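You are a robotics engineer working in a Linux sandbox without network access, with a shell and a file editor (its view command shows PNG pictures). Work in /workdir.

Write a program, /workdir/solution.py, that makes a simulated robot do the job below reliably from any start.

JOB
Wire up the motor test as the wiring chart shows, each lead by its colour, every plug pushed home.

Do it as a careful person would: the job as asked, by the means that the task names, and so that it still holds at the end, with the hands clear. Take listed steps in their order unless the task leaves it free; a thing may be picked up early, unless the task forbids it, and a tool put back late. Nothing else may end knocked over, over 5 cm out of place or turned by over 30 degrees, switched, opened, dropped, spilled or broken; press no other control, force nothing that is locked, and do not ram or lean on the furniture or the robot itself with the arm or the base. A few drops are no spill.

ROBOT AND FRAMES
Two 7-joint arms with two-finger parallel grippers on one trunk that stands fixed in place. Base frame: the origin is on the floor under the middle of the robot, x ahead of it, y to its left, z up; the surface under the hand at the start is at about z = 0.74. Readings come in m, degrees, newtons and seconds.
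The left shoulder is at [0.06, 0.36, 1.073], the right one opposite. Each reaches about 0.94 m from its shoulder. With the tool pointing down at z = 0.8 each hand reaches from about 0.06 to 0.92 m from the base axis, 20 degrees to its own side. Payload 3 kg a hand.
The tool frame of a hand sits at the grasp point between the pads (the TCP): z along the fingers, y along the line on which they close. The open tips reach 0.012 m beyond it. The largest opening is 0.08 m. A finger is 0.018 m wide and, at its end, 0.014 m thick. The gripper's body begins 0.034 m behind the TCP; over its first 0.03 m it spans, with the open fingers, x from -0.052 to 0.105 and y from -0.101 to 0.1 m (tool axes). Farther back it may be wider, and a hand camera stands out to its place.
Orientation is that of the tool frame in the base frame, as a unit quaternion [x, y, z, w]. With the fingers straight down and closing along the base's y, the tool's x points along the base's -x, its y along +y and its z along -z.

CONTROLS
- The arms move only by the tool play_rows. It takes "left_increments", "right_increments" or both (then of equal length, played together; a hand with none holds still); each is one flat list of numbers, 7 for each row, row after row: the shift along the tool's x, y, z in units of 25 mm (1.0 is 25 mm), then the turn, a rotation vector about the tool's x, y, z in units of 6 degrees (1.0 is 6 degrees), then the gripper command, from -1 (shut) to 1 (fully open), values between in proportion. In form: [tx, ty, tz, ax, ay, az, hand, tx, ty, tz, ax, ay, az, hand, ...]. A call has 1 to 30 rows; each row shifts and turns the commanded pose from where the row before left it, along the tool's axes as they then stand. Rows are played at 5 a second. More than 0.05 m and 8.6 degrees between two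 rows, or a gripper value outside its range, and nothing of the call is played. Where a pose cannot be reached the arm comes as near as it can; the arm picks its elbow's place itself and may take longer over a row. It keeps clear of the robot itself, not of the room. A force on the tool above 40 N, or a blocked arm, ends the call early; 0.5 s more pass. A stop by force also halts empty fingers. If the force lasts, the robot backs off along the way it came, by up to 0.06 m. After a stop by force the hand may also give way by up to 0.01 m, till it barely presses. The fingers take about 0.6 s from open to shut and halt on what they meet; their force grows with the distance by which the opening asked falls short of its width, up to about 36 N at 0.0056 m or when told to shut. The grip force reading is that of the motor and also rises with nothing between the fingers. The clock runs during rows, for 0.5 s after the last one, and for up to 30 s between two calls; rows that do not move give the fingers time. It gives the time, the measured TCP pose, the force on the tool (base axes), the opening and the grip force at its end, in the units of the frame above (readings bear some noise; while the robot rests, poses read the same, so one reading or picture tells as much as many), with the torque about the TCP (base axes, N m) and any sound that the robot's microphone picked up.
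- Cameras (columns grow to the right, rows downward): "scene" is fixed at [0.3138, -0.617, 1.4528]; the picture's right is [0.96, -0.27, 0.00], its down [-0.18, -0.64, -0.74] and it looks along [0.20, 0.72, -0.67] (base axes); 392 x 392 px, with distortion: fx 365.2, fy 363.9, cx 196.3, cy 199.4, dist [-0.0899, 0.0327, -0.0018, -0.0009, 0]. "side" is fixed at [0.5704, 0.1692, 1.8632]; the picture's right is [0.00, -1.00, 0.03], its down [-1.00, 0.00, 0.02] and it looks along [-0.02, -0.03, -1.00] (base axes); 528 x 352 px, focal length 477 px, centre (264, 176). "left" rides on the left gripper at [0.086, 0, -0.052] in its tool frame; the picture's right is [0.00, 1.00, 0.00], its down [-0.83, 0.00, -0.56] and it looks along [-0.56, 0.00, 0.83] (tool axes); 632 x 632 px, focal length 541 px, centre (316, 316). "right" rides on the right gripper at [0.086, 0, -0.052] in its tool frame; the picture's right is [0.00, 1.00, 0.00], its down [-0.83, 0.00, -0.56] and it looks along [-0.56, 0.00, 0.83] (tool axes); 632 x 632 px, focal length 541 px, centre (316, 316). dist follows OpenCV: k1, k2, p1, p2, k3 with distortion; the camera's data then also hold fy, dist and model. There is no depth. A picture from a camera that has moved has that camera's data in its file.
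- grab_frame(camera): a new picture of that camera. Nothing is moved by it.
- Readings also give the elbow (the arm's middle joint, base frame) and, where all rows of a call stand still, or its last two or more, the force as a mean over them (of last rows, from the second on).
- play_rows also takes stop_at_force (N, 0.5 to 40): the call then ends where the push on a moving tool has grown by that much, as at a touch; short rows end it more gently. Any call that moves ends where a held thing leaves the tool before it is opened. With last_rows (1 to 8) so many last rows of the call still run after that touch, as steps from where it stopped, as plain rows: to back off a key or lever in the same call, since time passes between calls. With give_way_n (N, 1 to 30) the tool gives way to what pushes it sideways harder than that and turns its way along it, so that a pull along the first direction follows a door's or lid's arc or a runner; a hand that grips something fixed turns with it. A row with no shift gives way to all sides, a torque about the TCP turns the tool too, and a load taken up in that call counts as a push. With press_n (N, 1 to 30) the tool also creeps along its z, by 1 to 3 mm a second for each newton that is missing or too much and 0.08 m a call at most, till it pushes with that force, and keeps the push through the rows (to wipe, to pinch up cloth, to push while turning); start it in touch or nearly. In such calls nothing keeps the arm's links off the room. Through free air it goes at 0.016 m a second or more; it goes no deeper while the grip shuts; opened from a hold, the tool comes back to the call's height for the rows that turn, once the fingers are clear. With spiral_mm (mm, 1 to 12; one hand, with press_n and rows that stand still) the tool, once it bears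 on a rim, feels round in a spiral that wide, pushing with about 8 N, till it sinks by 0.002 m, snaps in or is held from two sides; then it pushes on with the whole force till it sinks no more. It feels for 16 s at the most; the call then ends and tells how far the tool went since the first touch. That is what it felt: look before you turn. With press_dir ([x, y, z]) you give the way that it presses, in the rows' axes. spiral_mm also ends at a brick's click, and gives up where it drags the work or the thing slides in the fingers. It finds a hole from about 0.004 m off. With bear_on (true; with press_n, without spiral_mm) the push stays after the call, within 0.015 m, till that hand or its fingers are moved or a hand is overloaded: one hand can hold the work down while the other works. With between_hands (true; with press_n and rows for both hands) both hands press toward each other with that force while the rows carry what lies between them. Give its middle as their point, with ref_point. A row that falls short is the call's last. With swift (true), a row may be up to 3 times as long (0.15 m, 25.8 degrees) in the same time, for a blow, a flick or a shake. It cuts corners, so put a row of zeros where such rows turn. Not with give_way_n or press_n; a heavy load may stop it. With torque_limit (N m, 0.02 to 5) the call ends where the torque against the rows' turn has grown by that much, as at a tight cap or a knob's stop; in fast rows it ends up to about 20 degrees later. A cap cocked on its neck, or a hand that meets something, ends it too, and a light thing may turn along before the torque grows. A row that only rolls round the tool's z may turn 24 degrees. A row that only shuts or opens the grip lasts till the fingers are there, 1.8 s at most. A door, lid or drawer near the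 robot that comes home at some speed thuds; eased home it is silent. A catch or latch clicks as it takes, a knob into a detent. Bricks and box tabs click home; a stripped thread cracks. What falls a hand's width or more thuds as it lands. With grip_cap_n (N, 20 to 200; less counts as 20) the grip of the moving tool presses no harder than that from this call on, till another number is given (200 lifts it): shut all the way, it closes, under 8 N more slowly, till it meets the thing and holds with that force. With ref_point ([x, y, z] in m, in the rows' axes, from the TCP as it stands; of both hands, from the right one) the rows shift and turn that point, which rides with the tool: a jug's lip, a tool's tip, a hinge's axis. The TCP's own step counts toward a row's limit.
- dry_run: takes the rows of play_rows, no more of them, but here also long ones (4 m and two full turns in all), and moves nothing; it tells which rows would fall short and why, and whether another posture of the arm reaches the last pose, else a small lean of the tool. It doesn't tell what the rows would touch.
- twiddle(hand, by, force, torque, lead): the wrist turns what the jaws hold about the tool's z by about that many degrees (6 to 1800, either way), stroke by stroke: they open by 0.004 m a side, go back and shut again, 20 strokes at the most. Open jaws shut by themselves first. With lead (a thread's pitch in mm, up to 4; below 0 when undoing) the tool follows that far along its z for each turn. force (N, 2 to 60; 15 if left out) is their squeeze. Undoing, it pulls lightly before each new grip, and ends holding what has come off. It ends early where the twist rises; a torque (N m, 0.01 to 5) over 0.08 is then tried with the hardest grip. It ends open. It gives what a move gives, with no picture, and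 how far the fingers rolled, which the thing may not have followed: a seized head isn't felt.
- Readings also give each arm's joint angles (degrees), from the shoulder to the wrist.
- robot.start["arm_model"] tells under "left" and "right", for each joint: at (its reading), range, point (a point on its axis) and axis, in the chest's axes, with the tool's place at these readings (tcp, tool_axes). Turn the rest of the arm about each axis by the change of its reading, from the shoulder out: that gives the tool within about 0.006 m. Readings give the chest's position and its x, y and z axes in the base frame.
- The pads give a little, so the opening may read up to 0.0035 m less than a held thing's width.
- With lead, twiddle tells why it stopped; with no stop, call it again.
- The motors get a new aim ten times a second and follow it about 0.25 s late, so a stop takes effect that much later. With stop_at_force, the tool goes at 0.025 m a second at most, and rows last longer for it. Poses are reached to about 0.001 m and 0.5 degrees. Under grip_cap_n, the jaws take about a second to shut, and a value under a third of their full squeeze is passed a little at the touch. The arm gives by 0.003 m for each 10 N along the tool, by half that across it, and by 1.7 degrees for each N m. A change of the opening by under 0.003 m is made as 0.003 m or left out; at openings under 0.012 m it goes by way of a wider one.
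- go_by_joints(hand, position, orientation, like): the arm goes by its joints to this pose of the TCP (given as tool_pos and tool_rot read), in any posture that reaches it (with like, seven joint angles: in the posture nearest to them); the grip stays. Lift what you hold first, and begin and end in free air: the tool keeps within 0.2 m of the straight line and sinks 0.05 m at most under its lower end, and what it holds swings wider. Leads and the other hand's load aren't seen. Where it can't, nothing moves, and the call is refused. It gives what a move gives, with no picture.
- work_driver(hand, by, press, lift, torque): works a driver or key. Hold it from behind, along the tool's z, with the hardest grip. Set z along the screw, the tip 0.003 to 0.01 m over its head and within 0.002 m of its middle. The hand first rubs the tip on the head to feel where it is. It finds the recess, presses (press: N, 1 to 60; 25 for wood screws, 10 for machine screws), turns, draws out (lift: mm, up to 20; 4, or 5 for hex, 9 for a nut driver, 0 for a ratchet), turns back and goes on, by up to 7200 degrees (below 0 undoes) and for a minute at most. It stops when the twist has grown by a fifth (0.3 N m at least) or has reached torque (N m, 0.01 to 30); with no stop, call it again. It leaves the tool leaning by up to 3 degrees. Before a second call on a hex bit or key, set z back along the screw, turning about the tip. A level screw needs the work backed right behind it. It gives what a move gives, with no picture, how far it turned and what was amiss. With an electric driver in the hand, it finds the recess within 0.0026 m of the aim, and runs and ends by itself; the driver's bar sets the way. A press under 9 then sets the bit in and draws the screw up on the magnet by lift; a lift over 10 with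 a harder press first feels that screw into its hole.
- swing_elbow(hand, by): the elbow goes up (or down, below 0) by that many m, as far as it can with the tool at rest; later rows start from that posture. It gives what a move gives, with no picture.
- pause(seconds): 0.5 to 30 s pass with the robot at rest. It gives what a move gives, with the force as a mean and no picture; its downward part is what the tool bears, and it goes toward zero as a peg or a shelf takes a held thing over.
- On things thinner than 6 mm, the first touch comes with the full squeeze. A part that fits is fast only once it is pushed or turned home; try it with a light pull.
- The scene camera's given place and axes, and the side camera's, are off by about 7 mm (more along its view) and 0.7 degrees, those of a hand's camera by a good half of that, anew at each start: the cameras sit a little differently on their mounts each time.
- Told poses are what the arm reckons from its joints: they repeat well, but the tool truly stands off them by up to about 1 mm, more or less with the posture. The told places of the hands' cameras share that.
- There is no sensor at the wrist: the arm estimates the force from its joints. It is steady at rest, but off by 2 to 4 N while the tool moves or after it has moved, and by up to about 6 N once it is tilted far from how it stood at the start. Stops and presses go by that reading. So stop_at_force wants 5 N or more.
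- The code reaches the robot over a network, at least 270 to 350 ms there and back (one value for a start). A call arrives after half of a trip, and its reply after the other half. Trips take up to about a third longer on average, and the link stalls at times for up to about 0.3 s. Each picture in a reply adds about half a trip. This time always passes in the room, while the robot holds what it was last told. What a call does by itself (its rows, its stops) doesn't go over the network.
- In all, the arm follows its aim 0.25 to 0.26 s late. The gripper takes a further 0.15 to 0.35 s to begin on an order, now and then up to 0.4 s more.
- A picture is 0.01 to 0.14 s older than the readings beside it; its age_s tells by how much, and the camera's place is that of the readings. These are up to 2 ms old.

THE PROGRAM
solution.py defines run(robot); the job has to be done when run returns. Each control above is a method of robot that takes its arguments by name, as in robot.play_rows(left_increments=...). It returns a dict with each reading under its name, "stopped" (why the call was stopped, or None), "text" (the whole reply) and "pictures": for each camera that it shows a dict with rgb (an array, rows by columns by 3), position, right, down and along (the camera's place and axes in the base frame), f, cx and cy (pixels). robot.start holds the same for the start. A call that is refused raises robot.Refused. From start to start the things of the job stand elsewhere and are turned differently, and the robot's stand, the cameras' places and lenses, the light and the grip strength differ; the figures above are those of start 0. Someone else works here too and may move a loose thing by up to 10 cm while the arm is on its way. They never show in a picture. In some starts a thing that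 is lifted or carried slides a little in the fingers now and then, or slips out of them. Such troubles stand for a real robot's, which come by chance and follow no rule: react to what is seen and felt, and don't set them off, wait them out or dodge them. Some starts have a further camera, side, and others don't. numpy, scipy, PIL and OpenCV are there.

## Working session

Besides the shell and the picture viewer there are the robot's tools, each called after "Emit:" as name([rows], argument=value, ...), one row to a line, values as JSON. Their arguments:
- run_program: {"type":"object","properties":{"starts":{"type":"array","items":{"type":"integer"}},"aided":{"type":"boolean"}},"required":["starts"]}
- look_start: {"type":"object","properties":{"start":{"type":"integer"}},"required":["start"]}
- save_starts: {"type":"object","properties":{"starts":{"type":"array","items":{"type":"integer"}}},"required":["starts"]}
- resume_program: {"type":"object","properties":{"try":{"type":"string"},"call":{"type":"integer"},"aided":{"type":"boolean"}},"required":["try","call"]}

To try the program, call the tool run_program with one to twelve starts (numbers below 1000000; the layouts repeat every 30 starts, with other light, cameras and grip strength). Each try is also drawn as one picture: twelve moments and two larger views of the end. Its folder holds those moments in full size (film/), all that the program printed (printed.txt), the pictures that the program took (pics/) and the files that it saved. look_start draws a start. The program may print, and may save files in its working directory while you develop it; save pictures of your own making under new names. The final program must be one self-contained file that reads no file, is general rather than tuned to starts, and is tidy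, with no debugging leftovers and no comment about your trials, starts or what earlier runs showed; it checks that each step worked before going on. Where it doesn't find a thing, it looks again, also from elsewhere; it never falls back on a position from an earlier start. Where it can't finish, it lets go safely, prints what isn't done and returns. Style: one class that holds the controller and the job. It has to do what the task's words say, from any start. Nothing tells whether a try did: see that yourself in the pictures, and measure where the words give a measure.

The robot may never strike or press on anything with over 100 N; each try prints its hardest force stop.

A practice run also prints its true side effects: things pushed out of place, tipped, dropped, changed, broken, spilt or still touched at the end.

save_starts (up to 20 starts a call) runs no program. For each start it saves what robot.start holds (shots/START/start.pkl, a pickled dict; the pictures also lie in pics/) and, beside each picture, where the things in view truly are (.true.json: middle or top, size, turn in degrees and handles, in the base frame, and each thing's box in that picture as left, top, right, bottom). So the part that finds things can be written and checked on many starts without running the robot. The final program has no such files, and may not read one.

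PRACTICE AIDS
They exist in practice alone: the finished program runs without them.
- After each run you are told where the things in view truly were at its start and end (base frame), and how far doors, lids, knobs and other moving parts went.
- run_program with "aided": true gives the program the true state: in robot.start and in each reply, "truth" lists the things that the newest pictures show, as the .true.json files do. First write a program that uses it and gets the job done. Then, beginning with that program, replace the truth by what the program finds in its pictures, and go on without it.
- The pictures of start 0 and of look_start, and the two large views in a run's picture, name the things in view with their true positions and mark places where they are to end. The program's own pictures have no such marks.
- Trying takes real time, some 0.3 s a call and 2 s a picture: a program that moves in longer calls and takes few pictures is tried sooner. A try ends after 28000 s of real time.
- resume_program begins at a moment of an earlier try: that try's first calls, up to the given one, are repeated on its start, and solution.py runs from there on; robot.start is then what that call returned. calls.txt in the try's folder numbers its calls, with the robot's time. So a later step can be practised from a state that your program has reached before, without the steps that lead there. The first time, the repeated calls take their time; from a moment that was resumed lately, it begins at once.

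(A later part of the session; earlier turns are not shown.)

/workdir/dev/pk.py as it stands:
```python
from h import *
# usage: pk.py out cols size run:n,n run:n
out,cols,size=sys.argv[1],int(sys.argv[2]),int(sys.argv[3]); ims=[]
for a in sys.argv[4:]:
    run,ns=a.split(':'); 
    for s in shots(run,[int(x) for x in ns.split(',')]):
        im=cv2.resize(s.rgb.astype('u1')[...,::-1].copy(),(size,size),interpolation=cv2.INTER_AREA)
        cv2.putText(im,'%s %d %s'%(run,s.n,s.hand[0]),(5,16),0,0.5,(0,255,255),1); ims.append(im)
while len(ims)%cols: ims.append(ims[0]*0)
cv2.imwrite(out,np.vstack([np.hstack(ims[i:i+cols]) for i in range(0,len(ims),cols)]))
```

View /workdir/v/a.png

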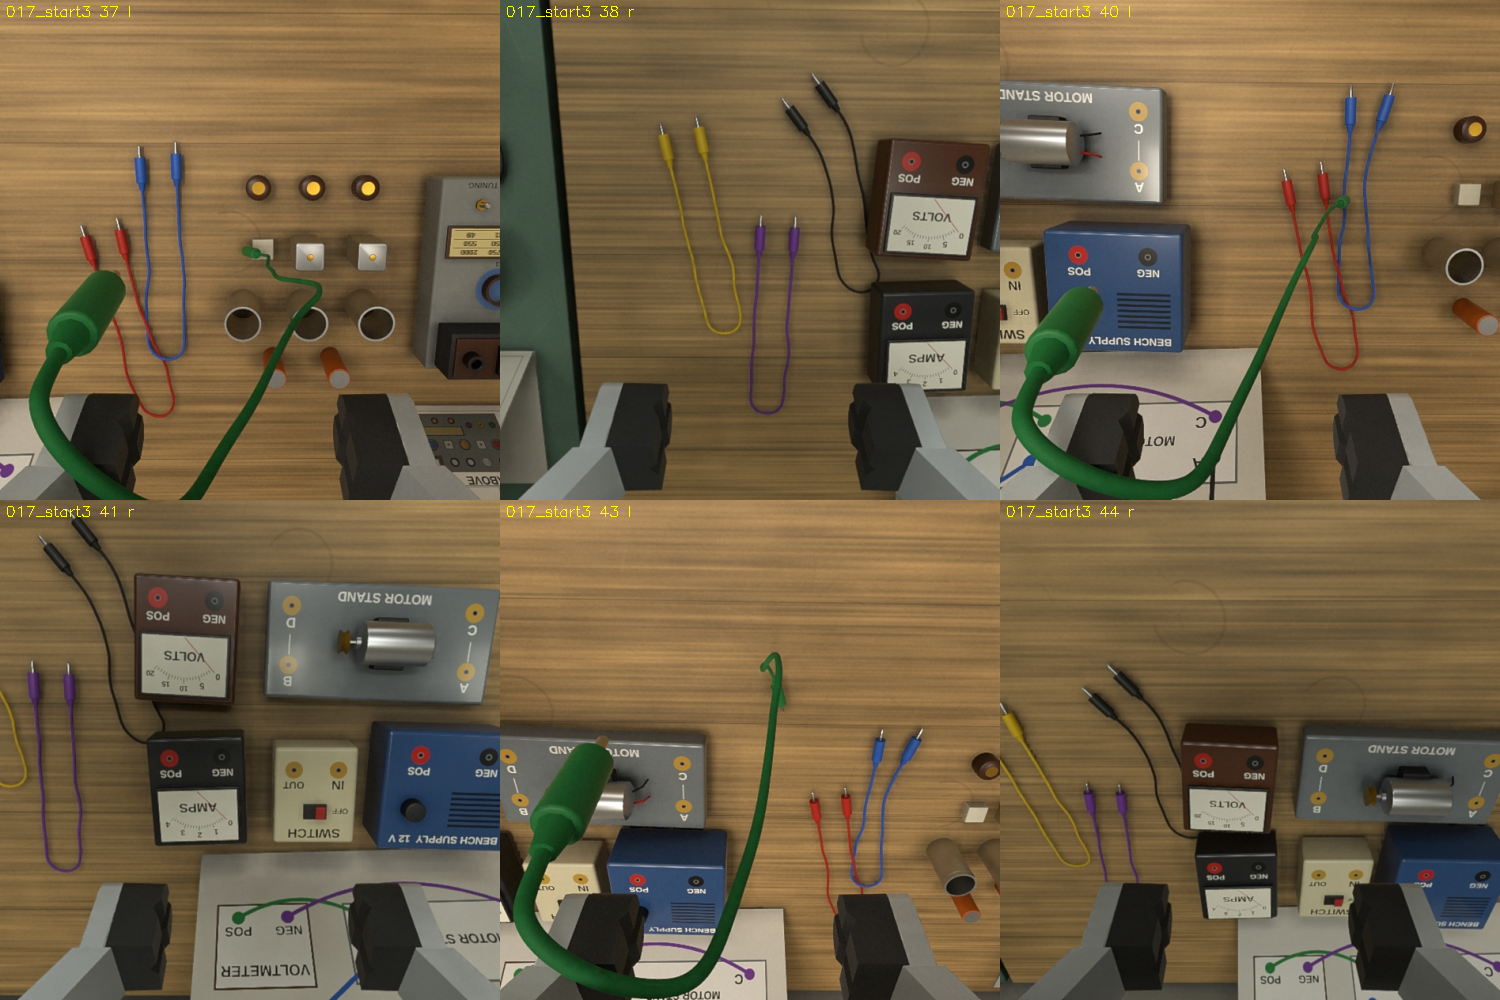

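```bash
cd /workdir && sed -n '/^ 24 /,/^ 37 /p' runs/017_start3/log.txt | cut -c1-200; sed -n '/^265 /,/^274 /p' runs/017_start6/log.txt | cut -c1-200; cd dev; python3 pk.py ../v/a.png 4 450 017_start3:24,46,49,52 017_start6:265,274,277,280
```

```text
 24   62 held 1 score 0.96 sides 0.89 face 1.00 front [-0.1  0.9 21.6] slant -0.0 TRUE [[0.9, 0.8, 10.8, -87.0, 125]]
 25   65    fingers left 0 0.011 40.0
 26   67    fingers right 0.026 0.0262 0.0
 27   68    move right [ 0.474  -0.0793  1.0398] [ 90.   0. -75.] err [-0.1  0.3  0.1] F [ 2.2  0.6 -2.8] w 0.0262 q [106 -73 -88 152   6  13 -89]
 27   68 insert stand D left yaw -165.0
 29   74    move left [ 0.4549 -0.0797  0.9586] [-165.    0.   14.] err [12.8 58.5 14.7] F [-2.2 -0.8 -0.7] w 0.011 q [ 13  65  52  54 -16 133   9]
 29   74    move right [ 0.42 -0.46  1.1 ] [ 90.  -0. -75.] err [-0.7 -0.3 -0.2] F [-0.4  0.7 -2.1] w 0.0262 q [ 53 -78 -81 137   0  79 -90]
 29   74 SETBACK an arm did not get where it was sent
 29   74 spot [ 0.36  -0.12   0.746] cost 0.0 room 0.139 apart 0.170 anchor 0.240
 30   79    move left [ 0.36   -0.12    0.8127] [ 34.   0. -30.] err [ 0.4 -1.   1.9] F [-3.4  1.4  0.1] w 0.011 q [ 96  35 -32 119 -19  38 117]
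 30   79    move right [ 0.42 -0.46  1.1 ] [ 90.   0. -75.] err [-0.1  0.1 -0.2] F [-0.7  1.  -2.7] w 0.0262 q [ 53 -78 -81 137   0  79 -90]
 31   82    move left [ 0.36   -0.12    0.7747] [ 34.   0. -30.] err [-0.1  0.2 -1.3] F [-0.6  1.8 -0.2] w 0.011 q [104  45 -40 118  -3  33 109]
 32   84    fingers left 0.03 0.03 0.0
 33   90    move left [0.42 0.46 1.1 ] [ 34.   0. -30.] err [-0.6 -1.7  0.1] F [-2.5  2.7 -1.1] w 0.03 q [ 52 -78 -48 159 -75  83  71]
 34   94    unwind left [ -1   9 -10  93  -3 100 -11] None
 35   97    unwind right [ -1   6   1  95   0 100   0] None
 36   99    move left [0.5746 0.47   1.1541] [ 0.  0. 22.] err [ 0.1 -0.5  0. ] F [-1.9  1.4 -1.7] w 0.0441 q [ -1   9 -10  93  -3 100 -11]
 36   99    move right [ 0.5746 -0.36    1.1541] [ 0.  0. 22.] err [ 0.4 -0.6  0. ] F [-1.5 -0.3  0. ] w 0.0441 q [ -1   7   1  95   0 100   0]
 39  102    move left [0.6346 0.24   1.1541] [ 0.  0. 22.] err [1.  0.7 0.9] F [ 0.3 -0.4 -2.1] w 0.0441 q [ 10  21   0  75   4 105  10]
 39  102    move right [ 0.6346 -0.1     1.1541] [ 0.  0. 22.] err [-0.   0.4 -1.6] F [-0.4 -1.7 -1.5] w 0.0441 q [ 15  31  10  60   4 109  25]
 42  106    move left [0.3542 0.2    1.1171] [0. 0. 3.] err [ 0.1 -0.7 -0.3] F [-0.7  0.4 -0.8] w 0.0441 q [ 18 -39   8 147   7  74  23]
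 42  106    move right [ 0.3542 -0.14    1.1171] [0. 0. 3.] err [-0.2 -0.4  0.3] F [-2.1 -1.2  0.2] w 0.0441 q [ 19 -34  14 143  10  73  28]
 44  106 box supply [(([0.659, 0.104]), 21, 0.47), (([0.618, 0.112]), -3, -0.06), (([0.614, 0.074]), 36, -0.09)]
 44  106 box switch [(([ 0.697, -0.003]), -33, 0.54), (([ 0.631, -0.216]), 27, 0.51), (([ 0.626, -0.179]), -12, 0.47)]
 44  106 box ammeter [(([ 0.679, -0.162]), 2, 1.32), (([ 0.518, -0.166]), -5, 0.9), (([ 0.675, -0.127]), -27, 0.44)]
 44  106 box voltmeter [(([ 0.518, -0.166]), -5, 1.23), (([ 0.521, -0.137]), -24, 0.59), (([ 0.518, -0.2  ]), 21, 0.57)]
 44  106 box stand [(([0.643, 0.089]), 21, 0.26), (([0.676, 0.093]), 30, 0.29), (([0.635, 0.112]), 18, 0.23)]
 45  114    move left [0.4996 0.17   1.103 ] [ 0.  0. 12.] err [-0.2 -1.1  0.2] F [-2.9  0.5  0.6] w 0.0441 q [ 15  -6   7 119   5  79  20]
 45  114    move right [ 0.4996 -0.17    1.103 ] [ 0.  0. 12.] err [0.8 0.6 0.9] F [-1.4 -1.2  0.4] w 0.0441 q [ 13  -6   9 119   5  79  19]
 47  114 box supply [(([0.674, 0.106]), -4, 0.39), (([0.62 , 0.108]), -3, -0.04), (([0.641, 0.13 ]), -30, -0.16)]
 47  114 box switch [(([ 0.63 , -0.173]), -24, 0.48), (([ 0.635, -0.222]), 36, 0.49), (([ 0.919, -0.2  ]), 0, 0.24)]
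 47  114 box ammeter [(([ 0.679, -0.162]), 2, 1.32), (([ 0.519, -0.166]), -4, 0.91), (([ 0.687, -0.127]), -30, 0.43)]
 47  114 box voltmeter [(([ 0.519, -0.166]), -4, 1.23), (([ 0.521, -0.137]), -24, 0.6), (([ 0.517, -0.2  ]), 27, 0.58)]
 47  114 box stand [(([1.085, 0.037]), -36, 0.13), (([ 1.071, -0.094]), 24, 0.13), (([0.202, 0.111]), 36, 0.1)]
 48  124    move left [0.6396 0.3    1.103 ] [ 0.  0. 12.] err [ 0.1 -0.9  0.1] F [-4.1  1.4 -0.3] w 0.0441 q [ 6 12 -1 96  2 84  5]
 48  124    move right [ 0.6396 -0.04    1.103 ] [ 0.  0. 12.] err [ 0.1 -1.2  0.9] F [ 0.5 -0.6 -1. ] w 0.0441 q [19 28 12 73  0 90 30]
 50  124 box supply [(([0.673, 0.107]), -2, 0.43), (([0.62 , 0.108]), -3, -0.05), (([0.639, 0.131]), -30, -0.14)]
 50  124 box switch [(([ 0.63 , -0.173]), -24, 0.47), (([ 0.635, -0.222]), 36, 0.49), (([ 1.049, -0.125]), 39, 0.35)]
 50  124 box ammeter [(([ 0.679, -0.161]), 2, 1.32), (([ 0.519, -0.166]), -4, 0.91), (([ 0.687, -0.127]), -30, 0.44)]
 50  124 box voltmeter [(([ 0.519, -0.166]), -4, 1.23), (([ 0.521, -0.137]), -24, 0.6), (([ 0.517, -0.2  ]), 27, 0.58)]
 50  124 box stand [(([ 1.042, -0.209]), 9, 0.28), (([1.086, 0.07 ]), -36, 0.21), (([1.087, 0.04 ]), -36, 0.2)]
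 51  133    move left [0.4496 0.33   1.103 ] [ 0.  0. 12.] err [ 0.9  0.4 -1. ] F [-1.3  0.8 -0.4] w 0.0441 q [  5 -21  -1 134   0  79   4]
 51  133    move right [ 0.4496 -0.01    1.103 ] [ 0.  0. 12.] err [ 0.7  1.6 -1. ] F [ 1.1 -2.  -0.9] w 0.0441 q [ 23   0  17 112   8  77  37]
 53  133 box supply [(([0.673, 0.107]), -2, 0.44), (([0.618, 0.108]), -3, -0.06), (([0.639, 0.131]), -30, -0.13)]
 53  133 box switch [(([ 0.63 , -0.173]), -24, 0.47), (([ 0.635, -0.222]), 36, 0.49), (([ 1.049, -0.125]), 39, 0.35)]
 53  133 box ammeter [(([ 0.679, -0.161]), 2, 1.32), (([ 0.517, -0.167]), -3, 0.9), (([ 0.687, -0.127]), -30, 0.44)]
 53  133 box voltmeter [(([ 0.517, -0.167]), -3, 1.23), (([ 0.522, -0.136]), -27, 0.6), (([ 0.517, -0.2  ]), 27, 0.57)]
 53  133 box stand [(([ 1.042, -0.209]), 9, 0.28), (([1.086, 0.07 ]), -36, 0.21), (([1.087, 0.04 ]), -36, 0.2)]
 53  133 SETBACK the boxes were not found
 54  144    move left [0.5746 0.47   1.1541] [ 0.  0. 22.] err [-1.6  0.6  0.6] F [-1.5  0.4  0.3] w 0.0441 q [ -2   8 -10  94  -3 100 -11]
 54  144    move right [ 0.5746 -0.36    1.1541] [ 0.  0. 22.] err [-0.   0.9  1. ] F [-1.  -1.7 -0.9] w 0.0441 q [  3   6  -3  95   0 100   0]
 57  148    move left [0.6346 0.24   1.1541] [ 0.  0. 22.] err [0.3 0.3 0.9] F [-0.3  1.2  0.4] w 0.0441 q [ 10  21   0  75   4 106  10]
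 57  148    move right [ 0.6346 -0.1     1.1541] [ 0.  0. 22.] err [-0.1 -1.6 -0.8] F [-0.9 -0.6  0.1] w 0.0441 q [ 17  31   6  60   5 109  24]
 60  152    move left [0.3542 0.2    1.1171] [0. 0. 3.] err [ 1.2 -0.4 -0.7] F [0.5 2.2 0.3] w 0.0441 q [ 19 -39   7 147   6  74  23]
 60  152    move right [ 0.3542 -0.14    1.1171] [0. 0. 3.] err [ 1.3  0.8 -0.1] F [-0.2 -1.3 -0.1] w 0.0441 q [ 24 -33  10 143   7  72  31]
 62  152 box supply [(([0.673, 0.106]), -2, 0.87), (([0.618, 0.112]), -3, -0.05), (([0.613, 0.062]), 36, -0.07)]
 62  152 box switch [(([ 0.695, -0.033]), -6, 1.3), (([ 0.7  , -0.001]), -36, 0.56), (([ 0.628, -0.206]), 18, 0.48)]
 62  152 box ammeter [(([ 0.68 , -0.162]), 2, 1.33), (([ 0.518, -0.167]), -5, 0.91), (([ 0.685, -0.126]), -30, 0.45)]
 62  152 box voltmeter [(([ 0.518, -0.167]), -5, 1.23), (([ 0.521, -0.137]), -24, 0.59), (([ 0.518, -0.2  ]), 21, 0.57)]
 62  152 box stand [(([0.558, 0.032]), -3, 0.72), (([0.658, 0.087]), 6, 0.36), (([0.613, 0.088]), -6, 0.3)]
 62  152 ===== green ['stand D', 'voltmeter POS']
 63  171    move left [0.471  0.2221 0.8552] [-121.    0.    0.] err [-0.8  1.  -0.2] F [-1.2  1.5 -0.9] w 0.0201 q [  37    6  -18  150    5   24 -106]
 63  171    move right [ 0.42 -0.46  1.1 ] [-0. -0.  3.] err [-0.8  0.1 -0.5] F [-1.  -1.2  0.2] w 0.0441 q [  8 -33 -20 144 -12  71  -5]
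 64  171 grasp green left [0.4688 0.2239 0.755 ] [-121.    0.    0.] cost 1.4 score 0.89 [0.4688 0.2239 0.7458] 59 TRUE [([0.532, 0.129, 0.778], -54.0, 90), ([0.471, 0.227, 0.746], 59.0, 90)]
 65  173    move left [0.4688 0.2239 0.795 ] [-121.    0.    0.] err [ 0.  -0.1 -0. ] F [0.3 0.4 0.1] w 0.0201 q [  34   17  -12  149   13   15 -112]
 66  175    move left [0.4688 0.2239 0.755 ] [-121.    0.    0.] err [-0.5 -0.5  0.5] F [-0.8 -0.7  0.3] w 0.0201 q [  30   24   -8  147   20   10 -118]
 67  177    fingers left 0 0.0106 40.3
 67  177 spot [0.36  0.12  0.746] cost 0.0 room 0.148 apart 0.163 anchor 0.244
 68  184    move left [0.321  0.1512 1.22  ] [-39.   0.   0.] err [0.6 0.1 0. ] F [0.8 0.4 0.5] w 0.0106 q [ 29 -41   6 134   4  87  -5]
 69  188    move left [0.4738 0.0114 1.0197] [90.  0. 35.] err [ 0.   0.4 -0.2] F [ 0.6 -0.2 -1. ] w 0.0106 q [ 17  -3  18 136  53  38  85]
 69  188    move right [ 0.4738 -0.2143  1.0772] [ 90.   0. -75.] err [-0.6 -0.1  0.4] F [ 0.2 -1.  -2.3] w 0.0262 q [ 80 -74 -81 152   4  37 -87]
 70  188 held 1 score 0.91 sides 0.79 face 1.00 front [13.8  0.2 11.1] slant 89.9 TRUE [[5.4, -0.2, 9.3, -93.0, 126]]
 71  191    move right [ 0.4736 -0.0208  1.0239] [ 90.   0. -75.] err [ 0.7 -0.5  0.5] F [-1.   0.2 -2.3] w 0.0262 q [118 -72 -91 149   6   4 -88]
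 72  192    fingers right 0 0.0023 39.6
 73  194    fingers left 0.03 0.0296 0.1
 74  197    move left [0.4736 0.0112 1.0063] [ 90.   0. 125.] err [1.  0.2 0.6] F [ 2.6 -0.7  0.6] w 0.0296 q [  6  31  13 134 113 114  14]
 75  197 held 1 score 0.96 sides 0.89 face 1.00 front [-0.9  0.8 23.3] slant -0.1 TRUE [[1.2, 0.6, 12.4, -93.0, 125]]
 76  199    move left [0.4735 0.009  1.0074] [ 90.   0. 125.] err [-0.7 -0.6 -1.1] F [ 1.9  0.2 -0.6] w 0.0296 q [  6  31  13 134 113 114  14]
 77  200    fingers left 0 0.011 40.0
 78  202    fingers right 0.026 0.0262 0.1
 79  203    move right [ 0.4739 -0.0808  1.0409] [ 90.   0. -75.] err [ 0.3  0.6 -0.4] F [ 0.8  0.8 -1.7] w 0.0262 q [105 -72 -88 152   5  13 -88]
 79  203 insert stand D left yaw -165.0
 81  210    move left [ 0.4547 -0.08    0.9586] [-165.    0.   14.] err [12.9 56.  17.1] F [-0.2 -0.4  0. ] w 0.011 q [ 26  57  23  54   3 132  -1]
 81  210    move right [ 0.42 -0.46  1.1 ] [ 90.  -0. -75.] err [ 0.8 -0.2 -0.1] F [ 0.   2.3 -4. ] w 0.0262 q [ 53 -77 -81 137   0  79 -91]
 81  210 SETBACK an arm did not get where it was sent
 81  210 spot [ 0.36  -0.12   0.746] cost 0.0 room 0.139 apart 0.170 anchor 0.240
 82  215    move left [ 0.36   -0.12    0.8131] [ 34.   0. -30.] err [0.4 0.5 1.1] F [-3.2  2.5  0.4] w 0.011 q [ 96  35 -33 119 -18  38 117]
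 82  215    move right [ 0.42 -0.46  1.1 ] [ 90.  -0. -75.] err [0.3 0.6 0. ] F [ 0.7  0.  -1.6] w 0.0262 q [ 53 -77 -81 138   1  79 -91]
 83  217    move left [ 0.36   -0.12    0.7751] [ 34.   0. -30.] err [-0.4 -0.1 -0.8] F [-0.9  2.1 -1.2] w 0.011 q [104  45 -40 118  -3  33 108]
 84  219    fingers left 0.03 0.03 0.1
 85  225    move left [0.42 0.46 1.1 ] [ 34.   1. -30.] err [ 3.4  0.5 -2.3] F [-0.2  1.6  0. ] w 0.03 q [ 53 -78 -49 158 -76  83  71]
 86  229    unwind left [ -3   8  -8  93  -3 100 -11] None
 87  233    unwind right [  1   7  -1  95   0 100   0] None
 88  234    move left [0.5746 0.47   1.1541] [ 0.  0. 22.] err [-0.3  0.1 -0.2] F [-0.6  0.8  0.5] w 0.0441 q [ -3   8  -8  93  -3 100 -11]
 88  234    move right [ 0.5746 -0.36    1.1541] [ 0.  0. 22.] err [ 0.5  0.2 -0.3] F [ 0.  -1.7  0.9] w 0.0441 q [  1   7  -1  95   0 100   0]
 91  238    move left [0.6346 0.24   1.1541] [ 0.  0. 22.] err [-0.  -1.4  0.1] F [ 0.3  0.9 -0.5] w 0.0441 q [ 10  21   1  75   4 106  11]
 91  238    move right [ 0.6346 -0.1     1.1541] [ 0.  0. 22.] err [0.6 0.2 0.5] F [-0.6 -0.8 -0.7] w 0.0441 q [ 16  32   9  59   4 110  25]
 94  242    move left [0.3542 0.2    1.1171] [0. 0. 3.] err [ 1.  -1.  -0.2] F [-1.8  0.8 -0.2] w 0.0441 q [ 18 -39   8 147   7  74  22]
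 94  242    move right [ 0.3542 -0.14    1.1171] [0. 0. 3.] err [ 0.4 -1.4  0. ] F [-1.2 -0.7 -1.2] w 0.0441 q [ 20 -34  13 143  10  73  28]
 96  242 box supply [(([0.673, 0.106]), -2, 0.89), (([0.618, 0.112]), -3, -0.05), (([0.61 , 0.061]), 36, -0.07)]
 96  242 box switch [(([ 0.695, -0.033]), -5, 1.3), (([ 0.7  , -0.001]), -36, 0.56), (([ 0.631, -0.217]), 27, 0.52)]
 96  242 box ammeter [(([ 0.68 , -0.162]), 2, 1.32), (([ 0.518, -0.166]), -5, 0.91), (([ 0.685, -0.126]), -30, 0.45)]
 96  242 box voltmeter [(([ 0.518, -0.166]), -5, 1.23), (([ 0.521, -0.137]), -24, 0.59), (([ 0.517, -0.2  ]), 27, 0.58)]
 96  242 box stand [(([0.559, 0.032]), -2, 0.98), (([0.667, 0.091]), 0, 0.35), (([0.613, 0.088]), -6, 0.29)]
 96  242 ===== green ['stand D', 'voltmeter POS']
 97  260    move left [0.5664 0.4282 0.8552] [42.  0.  0.] err [-0.4  0.1  0.4] F [-0.4  1.4  0.5] w 0.0201 q [ -3  15  -4 136   2  29  33]
 97  260    move right [ 0.42 -0.46  1.1 ] [0. 0. 3.] err [ 0.3 -0.3  1.2] F [-1.6 -2.  -1.1] w 0.0441 q [  3 -32 -16 143  -9  71  -8]
 98  260 grasp green left [0.5654 0.4315 0.755 ] [43.  0.  0.] cost 4.7 score 0.52 [0.5654 0.4315 0.7458] -137 TRUE [([0.563, 0.429, 0.746], 43.0, 90), ([0.496, 0.381, 0.746], 71.0, 90)]
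 99  262    move left [0.5654 0.4315 0.825 ] [43.  0.  0.] err [-0.4 -0.5  0.6] F [ 0.5  0.3 -0.7] w 0.0201 q [ -4  19  -4 135   3  25  33]
100  266    move left [0.5654 0.4315 0.755 ] [43.  0.  0.] err [-0.5  0.2 -0.1] F [-1.8 -0.2  5.3] w 0.0201 q [ -5  30  -3 133   5  17  32]
101  268    fingers left 0 0.011 39.6
101  268 spot [0.34  0.08  0.746] cost 0.0 room 0.166 apart 0.267 anchor 0.234
103  277    move left [0.3046 0.1154 1.22  ] [-45.   0.   0.] err [1.9 0.1 0.7] F [0.  1.4 0.9] w 0.011 q [ 22 -40  16 132  10  87 -11]
104  281    move left [ 0.475  -0.0067  1.0196] [90.  0. 35.] err [ 1.1  0.7 -0.1] F [ 3.2  0.5 -1.4] w 0.011 q [  7  -2  30 134  52  36  87]
104  281    move right [ 0.475  -0.2314  1.0772] [ 90.   0. -75.] err [ 0.1 -0.  -0.1] F [-0.8 -0.9 -2.9] w 0.0262 q [ 78 -69 -80 151  11  41 -93]
105  281 held 1 score 0.89 sides 0.86 face 0.92 front [13.   0.5  9.6] slant 80.2 TRUE [[4.3, 0.1, 6.1, 25.0, 109]]
106  284    move right [ 0.4756 -0.0377  1.022 ] [ 90.   0. -85.] err [ 0.2  0.  -0.2] F [-0.1 -1.5 -3.2] w 0.0262 q [ 114  -84  -92  149   14    6 -104]
107  286    fingers right 0 0.0023 39.8
108  288    fingers left 0.03 0.03 0.1
109  291    move left [ 0.4759 -0.0032  1.0101] [ 90.   0. 115.] err [ 0.7 -0.3  0.9] F [1.3 0.9 0.7] w 0.03 q [ -3  26  23 136 111  99  16]
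110  291 held 1 score 1.00 sides 1.00 face 1.00 front [-1.1  1.5 21.8] slant 0.0 TRUE [[0.5, 0.6, 10.7, 25.0, 109]]
111  292    move left [ 0.475  -0.0048  1.0103] [ 90.   0. 115.] err [ 0.1 -0.2 -0.8] F [2.  0.9 0.9] w 0.03 q [ -3  26  23 136 111  99  16]
112  294    fingers left 0 0.011 40.3
113  296    fingers right 0.026 0.0262 0.1
114  297    move right [ 0.4752 -0.099   1.0277] [ 90.   0. -85.] err [-0.4 -0.6 -0.5] F [-1.2  1.7 -2.3] w 0.0262 q [ 102  -81  -92  152   13   16 -103]
114  297 insert stand D left yaw -160.0
116  303    move left [ 0.4591 -0.0867  0.9586] [-160.    0.   14.] err [ 9.2 50.  20.1] F [-2.2  0.8  0.6] w 0.011 q [ 27  57  24  53  -1 131   3]
116  303    move right [ 0.42 -0.46  1.1 ] [ 90.  -0. -85.] err [1.1 1.  0.4] F [-0.3  1.6 -3. ] w 0.0262 q [ 53 -77 -85 138   8  79 -96]
116  303 SETBACK an arm did not get where it was sent
116  303 spot [ 0.34  -0.16   0.746] cost 0.0 room 0.156 apart 0.150 anchor 0.240
117  307    move left [ 0.34   -0.16    0.8129] [ 30.   0. -30.] err [-0.5  0.2 -0.4] F [-2.1  3.1  1. ] w 0.011 q [ 93  36 -26 114 -23  41 119]
117  307    move right [ 0.42 -0.46  1.1 ] [ 90.  -0. -85.] err [0.3 0.2 0.3] F [-0.7  3.2 -3.1] w 0.0262 q [ 53 -77 -85 137   8  79 -96]
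< truncated lines 133-559 >
...26]), -30, 0.44), (([ 0.748, -0.   ]), -15, 0.57)]
440 1083 box voltmeter [(([ 0.454, -0.172]), -36, 0.6), (([ 0.471, -0.148]), -36, 0.91), (([ 0.681, -0.162]), 0, 0.81)]
440 1083 box stand [(([0.558, 0.032]), -3, 0.74), (([0.658, 0.088]), 6, 0.39), (([0.613, 0.088]), -6, 0.32)]
440 1083 ===== yellow ['switch OUT', 'ammeter POS']
441 1098    move left [0.42 0.46 1.1 ] [-0.  0.  3.] err [-1.1  0.7  0.1] F [-0.7  0.6 -0.5] w 0.0441 q [ 13 -34 -24 144 -15  72  -2]
441 1098    move right [ 0.5031 -0.4538  0.8552] [11.  0.  0.] err [ 0.  -0.8  0.3] F [-1.4 -2.  -0.4] w 0.0198 q [  8   9 -19 146   6  26 -28]
442 1098 grasp yellow right [ 0.507  -0.4523  0.7551] [11.  0.  0.] cost 1.0 score 0.99 [ 0.507  -0.4523  0.7459] -169 TRUE [([0.495, -0.413, 0.746], -163.0, 90), ([0.504, -0.453, 0.746], -168.0, 90)]
443 1100    move right [ 0.507  -0.4523  0.8251] [11.  0.  0.] err [-0.1  0.8  0.3] F [-0.5 -2.2 -1.4] w 0.0198 q [  6  14 -16 145  11  22 -31]
444 1104    move right [ 0.507  -0.4523  0.7551] [11.  0.  0.] err [-0.1 -0.7 -0.2] F [-1.5 -0.9  0. ] w 0.0198 q [  1  26  -9 142  18  12 -37]
445 1106    fingers right 0 0.0106 40.2
445 1106 spot [ 0.52  -0.36   0.746] cost 0.0 room 0.112 apart 0.060 anchor 0.234
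446 1112    move right [ 0.47 -0.36  1.22] [0. 0. 0.] err [ 0.4 -1.1 -0.2] F [-1.4 -0.6  0.1] w 0.0106 q [ 12 -27 -10 124  -4  83   4]
447 1117    move right [ 0.55   -0.2529  1.0196] [-90.   0.  35.] err [0.5 0.8 0.4] F [-1.1 -2.2 -1.2] w 0.0106 q [  9  -4  -6 133  43  57  66]
447 1117    move left [ 0.55   -0.0285  1.0772] [-90.   0. -75.] err [-0.3  1.2  0.8] F [ 0.9  0.2 -2.2] w 0.0258 q [130 -70 -90 131   2  10 -79]
448 1117 held 1 score 0.81 sides 0.54 face 1.00 front [11.1 -0.3  9.4] slant 90.5 TRUE [[2.4, -0.5, 9.0, -267.0, 125]]
449 1122    move left [ 0.5501 -0.2228  1.0241] [-90.   0. -75.] err [ 0.  -0.2  0.3] F [ 1.5 -0.4  0.2] w 0.0258 q [164 -98 -93  99 -73  16 -27]
450 1124    fingers left 0 0.0023 40.1
451 1126    fingers right 0.03 0.0296 0.1
452 1129    move right [ 0.5502 -0.2547  1.0065] [-90.   0. 125.] err [ 0.5  0.3 -0.1] F [-0.6 -2.2 -3.1] w 0.0296 q [-10  36  -4 124  93 129  26]
453 1129 held 1 score 1.00 sides 1.00 face 1.00 front [ 0.3 -1.  22.7] slant 0.3 TRUE [[0.8, -0.7, 12.1, -267.0, 125]]
454 1131    move right [ 0.5496 -0.2531  1.0075] [-90.   0. 125.] err [-0.6  0.2 -0.1] F [-1.1 -1.  -4.2] w 0.0296 q [-10  36  -3 124  93 129  26]
455 1132    fingers right 0 0.011 40.3
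456 1134    fingers left 0.026 0.0262 0.1
457 1136    move left [ 0.5497 -0.1633  1.0411] [-90.   0. -75.] err [ 1.5 -1.3  0.1] F [ 1.1 -0.5 -1.5] w 0.0262 q [154 -90 -96 110 -61  12 -32]
457 1136 insert ammeter POS right yaw 182.29420640869435
459 1142    move right [ 0.6096 -0.1931  0.9586] [182.   0.  14.] err [-47.8 -54.2  28.1] F [-2.4 -2.5  0.6] w 0.011 q [-13  52  40  69 -17 133 -23]
459 1142    move left [0.42 0.46 1.1 ] [-90.   0. -75.] err [ 18.7 -84.   -7.8] F [ 1.5 -2.1 -0.4] w 0.0262 q [ 59 -84 -81 146  -6  66 -83]
459 1142 SETBACK an arm did not get where it was sent
459 1142 spot [ 0.68  -0.42   0.746] cost 0.3 room 0.192 apart 0.086 anchor 0.171
460 1148    move right [ 0.68   -0.42    0.8123] [159.   0. -30.] err [-0.3  0.2 -0.3] F [-2.  -1.  -0.5] w 0.011 q [ -45   69   57   76  -40   90 -145]
460 1148    move left [0.42 0.46 1.1 ] [-90.   0. -75.] err [-0.4  0.7  0.3] F [ 1.8 -1.  -0.5] w 0.0262 q [ 53 -81 -81 137  -3  79 -87]
461 1150    move right [ 0.68   -0.42    0.7743] [159.   0. -30.] err [-0.4  0.2 -0.5] F [-0.5 -0.1 -2.8] w 0.011 q [ -43   72   54   75  -42   87 -146]
462 1152    fingers right 0.03 0.03 0.0
463 1156    move right [ 0.42 -0.46  1.1 ] [160.   0. -30.] err [-0.7  0.2 -0.4] F [-1.2  0.2 -1. ] w 0.03 q [-114   43  113  124  -23  104 -145]
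464 1159    unwind left [ -1   9 -10  93  -3 100 -11] None
465 1164    unwind right [ -3   6   3  96   0 100   0] None
466 1166    move left [0.5746 0.47   1.1541] [ 0.  0. 22.] err [-0.2 -0.1 -0.2] F [-1.9  0.8  1.5] w 0.0441 q [ -1   8 -10  94  -3 100 -11]
466 1166    move right [ 0.5746 -0.36    1.1541] [ 0.  0. 22.] err [ 0.2 -0.2 -0.2] F [-0.5 -1.4 -1.8] w 0.0441 q [ -3   7   3  95   0 100   0]
469 1169    move left [0.6346 0.24   1.1541] [ 0.  0. 22.] err [ 1.2 -0.4 -0.2] F [-1.   1.2 -1.4] w 0.0441 q [ 11  21   0  75   4 106  11]
469 1169    move right [ 0.6346 -0.1     1.1541] [ 0.  0. 22.] err [ 0.9  0.4 -1.8] F [-2.4 -2.3 -2.8] w 0.0441 q [ 14  32  12  60   3 109  26]
472 1173    move left [0.3542 0.2    1.1171] [0. 0. 3.] err [0.2 0.1 0.5] F [-1.6 -0.3 -0.7] w 0.0441 q [ 18 -39   8 147   7  75  23]
472 1173    move right [ 0.3542 -0.14    1.1171] [0. 0. 3.] err [-0.8 -0.3  0.7] F [-1.6 -1.4 -2. ] w 0.0441 q [ 20 -34  13 143  10  73  28]
474 1173 box supply [(([0.673, 0.106]), -2, 0.9), (([0.618, 0.112]), -3, -0.06), (([0.608, 0.068]), 36, -0.08)]
474 1173 box switch [(([ 0.695, -0.033]), -6, 1.29), (([ 0.7  , -0.001]), -36, 0.54), (([ 0.704, -0.06 ]), 36, 0.49)]
474 1173 box ammeter [(([ 0.68 , -0.162]), 2, 1.27), (([ 0.685, -0.126]), -30, 0.42), (([0.744, 0.002]), -7, 0.58)]
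474 1173 box voltmeter [(([ 0.68 , -0.162]), 0, 0.79), (([ 0.45 , -0.164]), -36, 0.42), (([ 0.465, -0.108]), 36, 0.43)]
474 1173 box stand [(([0.559, 0.032]), -3, 0.75), (([ 1.01, -0.1 ]), 3, 0.26), (([0.668, 0.091]), 0, 0.4)]
475 1180    move left [0.4996 0.17   1.103 ] [ 0.  0. 12.] err [-1.4 -0.2  0.7] F [-3.   1.6  0.4] w 0.0441 q [ 15  -6   6 119   5  79  20]
475 1180    move right [ 0.4996 -0.17    1.103 ] [ 0.  0. 12.] err [-0.3 -0.6  2.1] F [-2.7 -0.9  1. ] w 0.0441 q [ 14  -6   7 119   5  79  20]
477 1180 box supply [(([0.674, 0.106]), -4, 0.9), (([0.62 , 0.112]), -3, 0.02), (([0.644, 0.133]), -33, -0.11)]
477 1180 box switch [(([ 0.697, -0.034]), 0, 1.31), (([0.701, 0.001]), -36, 0.47), (([ 0.634, -0.17 ]), -27, 0.43)]
477 1180 box ammeter [(([ 0.68 , -0.162]), 2, 1.29), (([0.744, 0.002]), -7, 0.59), (([ 0.685, -0.126]), -30, 0.42)]
477 1180 box voltmeter [(([ 0.68 , -0.162]), 0, 0.8), (([ 0.471, -0.103]), 36, 0.46), (([ 0.45 , -0.164]), -36, 0.39)]
477 1180 box stand [(([0.558, 0.033]), -3, 0.75), (([0.667, 0.092]), 3, 0.41), (([ 1.01, -0.1 ]), 3, 0.26)]
478 1189    move left [0.6396 0.3    1.103 ] [ 0.  0. 12.] err [ 0.  -1.1 -1.5] F [-0.9  0.7  0.8] w 0.0441 q [ 7 13 -1 95  2 84  5]
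478 1189    move right [ 0.6396 -0.04    1.103 ] [ 0.  0. 12.] err [ 1.  -1.  -0.4] F [-1.5 -3.4 -0.1] w 0.0441 q [20 28 10 73  1 90 29]
480 1189 box supply [(([0.673, 0.107]), -2, 0.9), (([0.62 , 0.112]), -3, 0.01), (([0.644, 0.135]), -33, -0.09)]
480 1189 box switch [(([ 0.693, -0.032]), 0, 1.31), (([0.701, 0.001]), -36, 0.49), (([ 0.634, -0.17 ]), -27, 0.44)]
480 1189 box ammeter [(([ 0.679, -0.161]), 2, 1.3), (([ 0.748, -0.001]), -15, 0.58), (([ 0.685, -0.128]), -27, 0.42)]
480 1189 box voltmeter [(([ 0.68 , -0.161]), 0, 0.8), (([ 0.471, -0.103]), 36, 0.46), (([ 0.449, -0.166]), -36, 0.39)]
480 1189 box stand [(([0.557, 0.033]), -3, 0.75), (([0.671, 0.09 ]), -1, 0.43), (([0.754, 0.109]), 3, 0.3)]
481 1198    move left [0.4496 0.33   1.103 ] [ 0.  0. 12.] err [ 0.9  1.2 -1. ] F [-2.5 -1.4  0.2] w 0.0441 q [  6 -21  -2 134   0  79   4]
481 1198    move right [ 0.4496 -0.01    1.103 ] [ 0.  0. 12.] err [ 0.6  0.4 -1. ] F [-1.7 -0.9 -1.1] w 0.0441 q [ 24   0  16 112   8  77  37]
483 1198 box supply [(([0.673, 0.107]), -2, 0.89), (([0.618, 0.112]), -3, -0.0), (([0.64 , 0.133]), -30, -0.07)]
483 1198 box switch [(([ 0.693, -0.032]), 0, 1.31), (([0.701, 0.001]), -36, 0.5), (([ 0.636, -0.176]), -27, 0.47)]
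483 1198 box ammeter [(([ 0.679, -0.161]), 2, 1.3), (([ 0.748, -0.001]), -15, 0.59), (([ 0.685, -0.128]), -27, 0.42)]
483 1198 box voltmeter [(([ 0.68 , -0.161]), 0, 0.8), (([ 0.466, -0.097]), 36, 0.51), (([0.752, 0.236]), -15, 0.41)]
483 1198 box stand [(([0.557, 0.033]), -3, 0.76), (([0.671, 0.09 ]), -1, 0.43), (([0.754, 0.109]), 3, 0.31)]
483 1198 ===== yellow ['switch OUT', 'ammeter POS']
484 1223    move left [0.42 0.46 1.1 ] [ 0.  0. 12.] err [0.6 0.  0.1] F [-1.7 -1.2  1. ] w 0.0441 q [ -1 -25 -11 138  -7  79  -9]
484 1223    move right [ 0.5442 -0.4303  0.8552] [36.  0.  0.] err [1.5 0.1 0.4] F [-1.4 -3.4  0. ] w 0.0201 q [  2  13 -10 139   5  28 -48]
486 1227    move left [0.42 0.46 1.1 ] [ 0.  0. 12.] err [-0.9 -0.3  0.2] F [-2.  -0.7  0.6] w 0.0441 q [ -1 -25 -11 138  -7  79  -9]
486 1227    move right [ 0.6516 -0.42    1.07  ] [ 0.  0. 15.] err [-0.3  0.9 -0.5] F [-2.5 -3.2 -1.2] w 0.0441 q [  4  18 -10  93   1  85  -7]
488 1229    move left [0.42 0.46 1.1 ] [ 0.  0. 12.] err [ 0.6  0.4 -0.1] F [-1.1 -1.   1.1] w 0.0441 q [ -1 -25 -11 138  -7  79  -9]
488 1229    move right [ 0.5916 -0.32    1.07  ] [ 0.  0. 15.] err [-0.7 -0.4 -0.7] F [-0.7 -3.5 -1.4] w 0.0441 q [ 10   6  -6 109   2  80   3]
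490 1232    move left [0.42 0.46 1.1 ] [ 0.  0. 12.] err [-0.1 -0.2 -0.1] F [-0.5 -1.6  0.5] w 0.0441 q [ -1 -25 -11 138  -7  79  -9]
490 1232    move right [ 0.3316 -0.4     1.07  ] [ 0.  0. 15.] err [-0.3  1.3  0.1] F [ 0.4  0.2 -0.5] w 0.0441 q [  5 -42 -11 154  -8  82   0]
492 1235    move left [0.42 0.46 1.1 ] [ 0.  0. 12.] err [-0.2  0.   0. ] F [-1.  -0.8 -0.1] w 0.0441 q [ -1 -25 -11 138  -7  79  -9]
492 1235    move right [ 0.3816 -0.12    1.07  ] [ 0.  0. 15.] err [1.  0.5 1.6] F [-2.3 -4.5  0.9] w 0.0441 q [ 20 -18  12 136  12  75  27]
494 1239    move left [0.42 0.46 1.1 ] [ 0.  0. 12.] err [ 0.1  0.1 -0.2] F [-0.5 -0.1  0.6] w 0.0441 q [ -1 -25 -11 138  -7  79  -9]
494 1239    move right [ 0.5172 -0.1796  0.8552] [-11.   0.   0.] err [-1.2  0.9 -0.8] F [-1.7 -2.6 -1.2] w 0.0201 q [ 13  13   8 139  -4  28  35]
496 1244    move left [0.42 0.46 1.1 ] [ 0.  0. 12.] err [ 0.   0.2 -0.1] F [-0.1 -0.5  0.1] w 0.0441 q [ -1 -25 -11 138  -7  79  -9]
496 1244    move right [ 0.6516 -0.42    1.07  ] [ 0.  0. 15.] err [-0.3  0.7 -1.1] F [-1.8 -2.7 -0.5] w 0.0441 q [-2 18 -4 93  0 84 -6]
498 1247    move left [0.42 0.46 1.1 ] [ 0.  0. 12.] err [ 0.6 -0.1  0.1] F [-1.8 -0.2 -0.1] w 0.0441 q [ -1 -25 -11 138  -7  79  -9]
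498 1247    move right [ 0.5916 -0.32    1.07  ] [ 0.  0. 15.] err [-0.1 -1.8 -0.6] F [-3.3 -1.8 -2. ] w 0.0441 q [  4   7   0 108   1  80   3]
500 1250    move left [0.42 0.46 1.1 ] [ 0.  0. 12.] err [-0.8 -0.3  0.2] F [ 0.  -0.5  0.7] w 0.0441 q [ -2 -25 -11 138  -7  79  -9]
500 1250    move right [ 0.3316 -0.4     1.07  ] [ 0.  0. 15.] err [0.9 1.2 0.7] F [-0.5 -0.4 -1.5] w 0.0441 q [  0 -41  -6 153  -5  82  -3]
502 1254    move left [0.42 0.46 1.1 ] [ 0.  0. 12.] err [0.1 0.  0.1] F [-0.9  0.8  0.2] w 0.0441 q [ -2 -25 -11 138  -7  79  -9]
502 1254    move right [ 0.3816 -0.12    1.07  ] [ 0.  0. 15.] err [ 0.2 -0.3 -0.7] F [-0.7 -2.1 -0.7] w 0.0441 q [ 14 -19  18 136  13  75  26]
504 1259    move left [0.42 0.46 1.1 ] [ 0.  0. 12.] err [-0.1  0.1  0.1] F [-0.8  1.3 -0.2] w 0.0441 q [ -2 -25 -11 138  -7  79  -9]
504 1259    move right [ 0.5764 -0.1539  0.8551] [-74.   0.   0.] err [-0.2  0.4 -0.3] F [-0.4 -1.7 -1.2] w 0.0293 q [  8  22  14 126  -9  34 102]
506 1265    move left [ 0.5738 -0.1552  0.8552] [-141.    0.    0.] err [-1.6 -1.   1. ] F [-1.  -0.6 -1. ] w 0.0293 q [ 34  47  14  82 -13  53 -89]
506 1265    move right [ 0.42 -0.46  1.1 ] [-74.  -0.   0.] err [0.4 0.3 0.7] F [-1.  -1.8 -1.1] w 0.0293 q [ -9 -32  -5 146  -3  67  62]
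507 1265 grasp yellow left [ 0.5644 -0.1518  0.7552] [-144.   -6.    0.] cost 8.6 score 0.70 [ 0.5639 -0.151   0.746 ] 36 TRUE [([0.572, -0.145, 0.759], -129.0, 41), ([0.492, -0.17, 0.798], -217.0, 79
508 1267    move left [ 0.5644 -0.1518  0.8252] [-144.   -6.    0.] err [ 0.2  0.8 -0.4] F [-1.6  0.4 -0.1] w 0.0201 q [ 35  52  14  77 -14  59 -91]
509 1271    move left [ 0.5644 -0.1518  0.7552] [-144.   -6.    0.] err [0.1 0.6 0.3] F [-0.9  0.9 -1.2] w 0.0201 q [ 36  60  13  74 -15  54 -91]
510 1273    fingers left 0 0.0106 40.2
510 1273 spot [ 0.4   -0.18   0.746] cost 4.2 room 0.072 apart 0.082 anchor 0.318
511 1279    move left [ 0.3734 -0.1377  1.22  ] [-58.   0.   0.] err [-2.5  0.4 -0.6] F [-0.5  1.2 -0.7] w 0.011 q [42  5 17 91 -2 84  1]
512 1284    move left [ 0.55   -0.0967  1.0202] [90.  0. 35.] err [ 1.   0.8 -0.1] F [-1.2  0.4 -1.2] w 0.0106 q [ 38  16   1 112  45  38  96]
512 1284    move right [ 0.55   -0.3215  1.0772] [ 90.   0. -75.] err [-0.2 -0.3 -0.3] F [-1.5 -1.1 -3.6] w 0.0262 q [ 83 -84 -86 132 -10  56 -81]
513 1284 Traceback (most recent call last):
  File "solution.py", line 1336, in run
    try: Wiring(Tape(robot, None)).work()
         ~~~~~~~~~~~~~~~~~~~~~~~~~~~~~~^^
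  File "solution.py", line 1279, in work
    self.wire(colour)
    ~~~~~~~~~^^^^^^^^
  File "solution.py", line 1240, in wire
    self.turn_plug(hand, where)
    ~~~~~~~~~~~~~~^^^^^^^^^^^^^
  File "solution.py", line 1067, in turn_plug
    plug = self.sight_held(self.look(hand), self.held_plug(hand), (3, 1, 1.5, 4, 1))
  File "solution.py", line 1038, in sight_held
    fit = self.fit_plug([view], guess, frame, (*leeway[:3], 5, leeway[4]) if slant else leeway)
  File "solution.py", line 697, in fit_plug
    x = least_squares(residuals, x, x_scale=leeway, max_nfev=15, xtol=1e-3, ftol=1e-3).x
        ~~~~~~~~~~~~~^^^^^^^^^^^^^^^^^^^^^^^^^^^^^^^^^^^^^^^^^^^^^^^^^^^^^^^^^^^^^^^^^
    return func(*args, **kwargs)
    raise ValueError("Residuals are not finite in the initial point.")
ValueError: Residuals are not finite in the initial point.

265  616 held 1 score 0.87 sides 0.66 face 1.00 front [-0.3 -1.2 22.7] slant 0.1 TRUE [[2.3, -0.3, 11.2, 75.0, 14]]
265  616 ring [-0.7 -1.4  0. ] 0.08
265  616 SETBACK the socket stand B was not where it had been
265  616 spot [0.4   0.42  0.746] cost 0.1 room 0.116 apart 0.155 anchor 0.267
266  620    move left [0.4    0.42   0.8136] [-103.    0.  -30.] err [-2.9 -1.  -1.1] F [-0.5  0.3  3.7] w 0.011 q [  -9    9   -8  153   42   43 -158]
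266  620    move right [ 0.42 -0.46  1.1 ] [ 90.  -0. -74.] err [-0.1 -0.2  0.7] F [1.6 1.1 0.7] w 0.0263 q [  45  -39  -79  136   28   88 -119]
267  622    move left [0.4    0.42   0.7756] [-103.    0.  -30.] err [ 0.5  0.6 -0.2] F [0.8 0.5 4.7] w 0.011 q [ -10   17   -6  150   47   39 -163]
268  624    fingers left 0.03 0.03 0.1
269  626    move left [0.42 0.46 1.1 ] [-103.   -0.  -30.] err [ 0.  -0.1  0.3] F [0.3 1.9 1.8] w 0.03 q [ -13  -21  -13  136   19   84 -132]
270  630    unwind right [  2   7  -2  95   0 100   0] None
271  634    move left [0.5746 0.47   1.1541] [ 0.  0. 22.] err [-1.2  0.6  0.5] F [-0.8  1.3  2.2] w 0.044 q [-23   8  14  93  -6 100  -9]
271  634    move right [ 0.5746 -0.36    1.1541] [ 0.  0. 22.] err [-0.8 -0.5  0.3] F [-0.7 -0.1  0.6] w 0.0443 q [  2   6  -2  96   0 100   0]
274  637    move left [0.6346 0.24   1.1541] [ 0.  0. 22.] err [-0.4 -0.5  0.3] F [2.1 1.4 1. ] w 0.044 q [ -9  23  25  75  -3 106  16]
```

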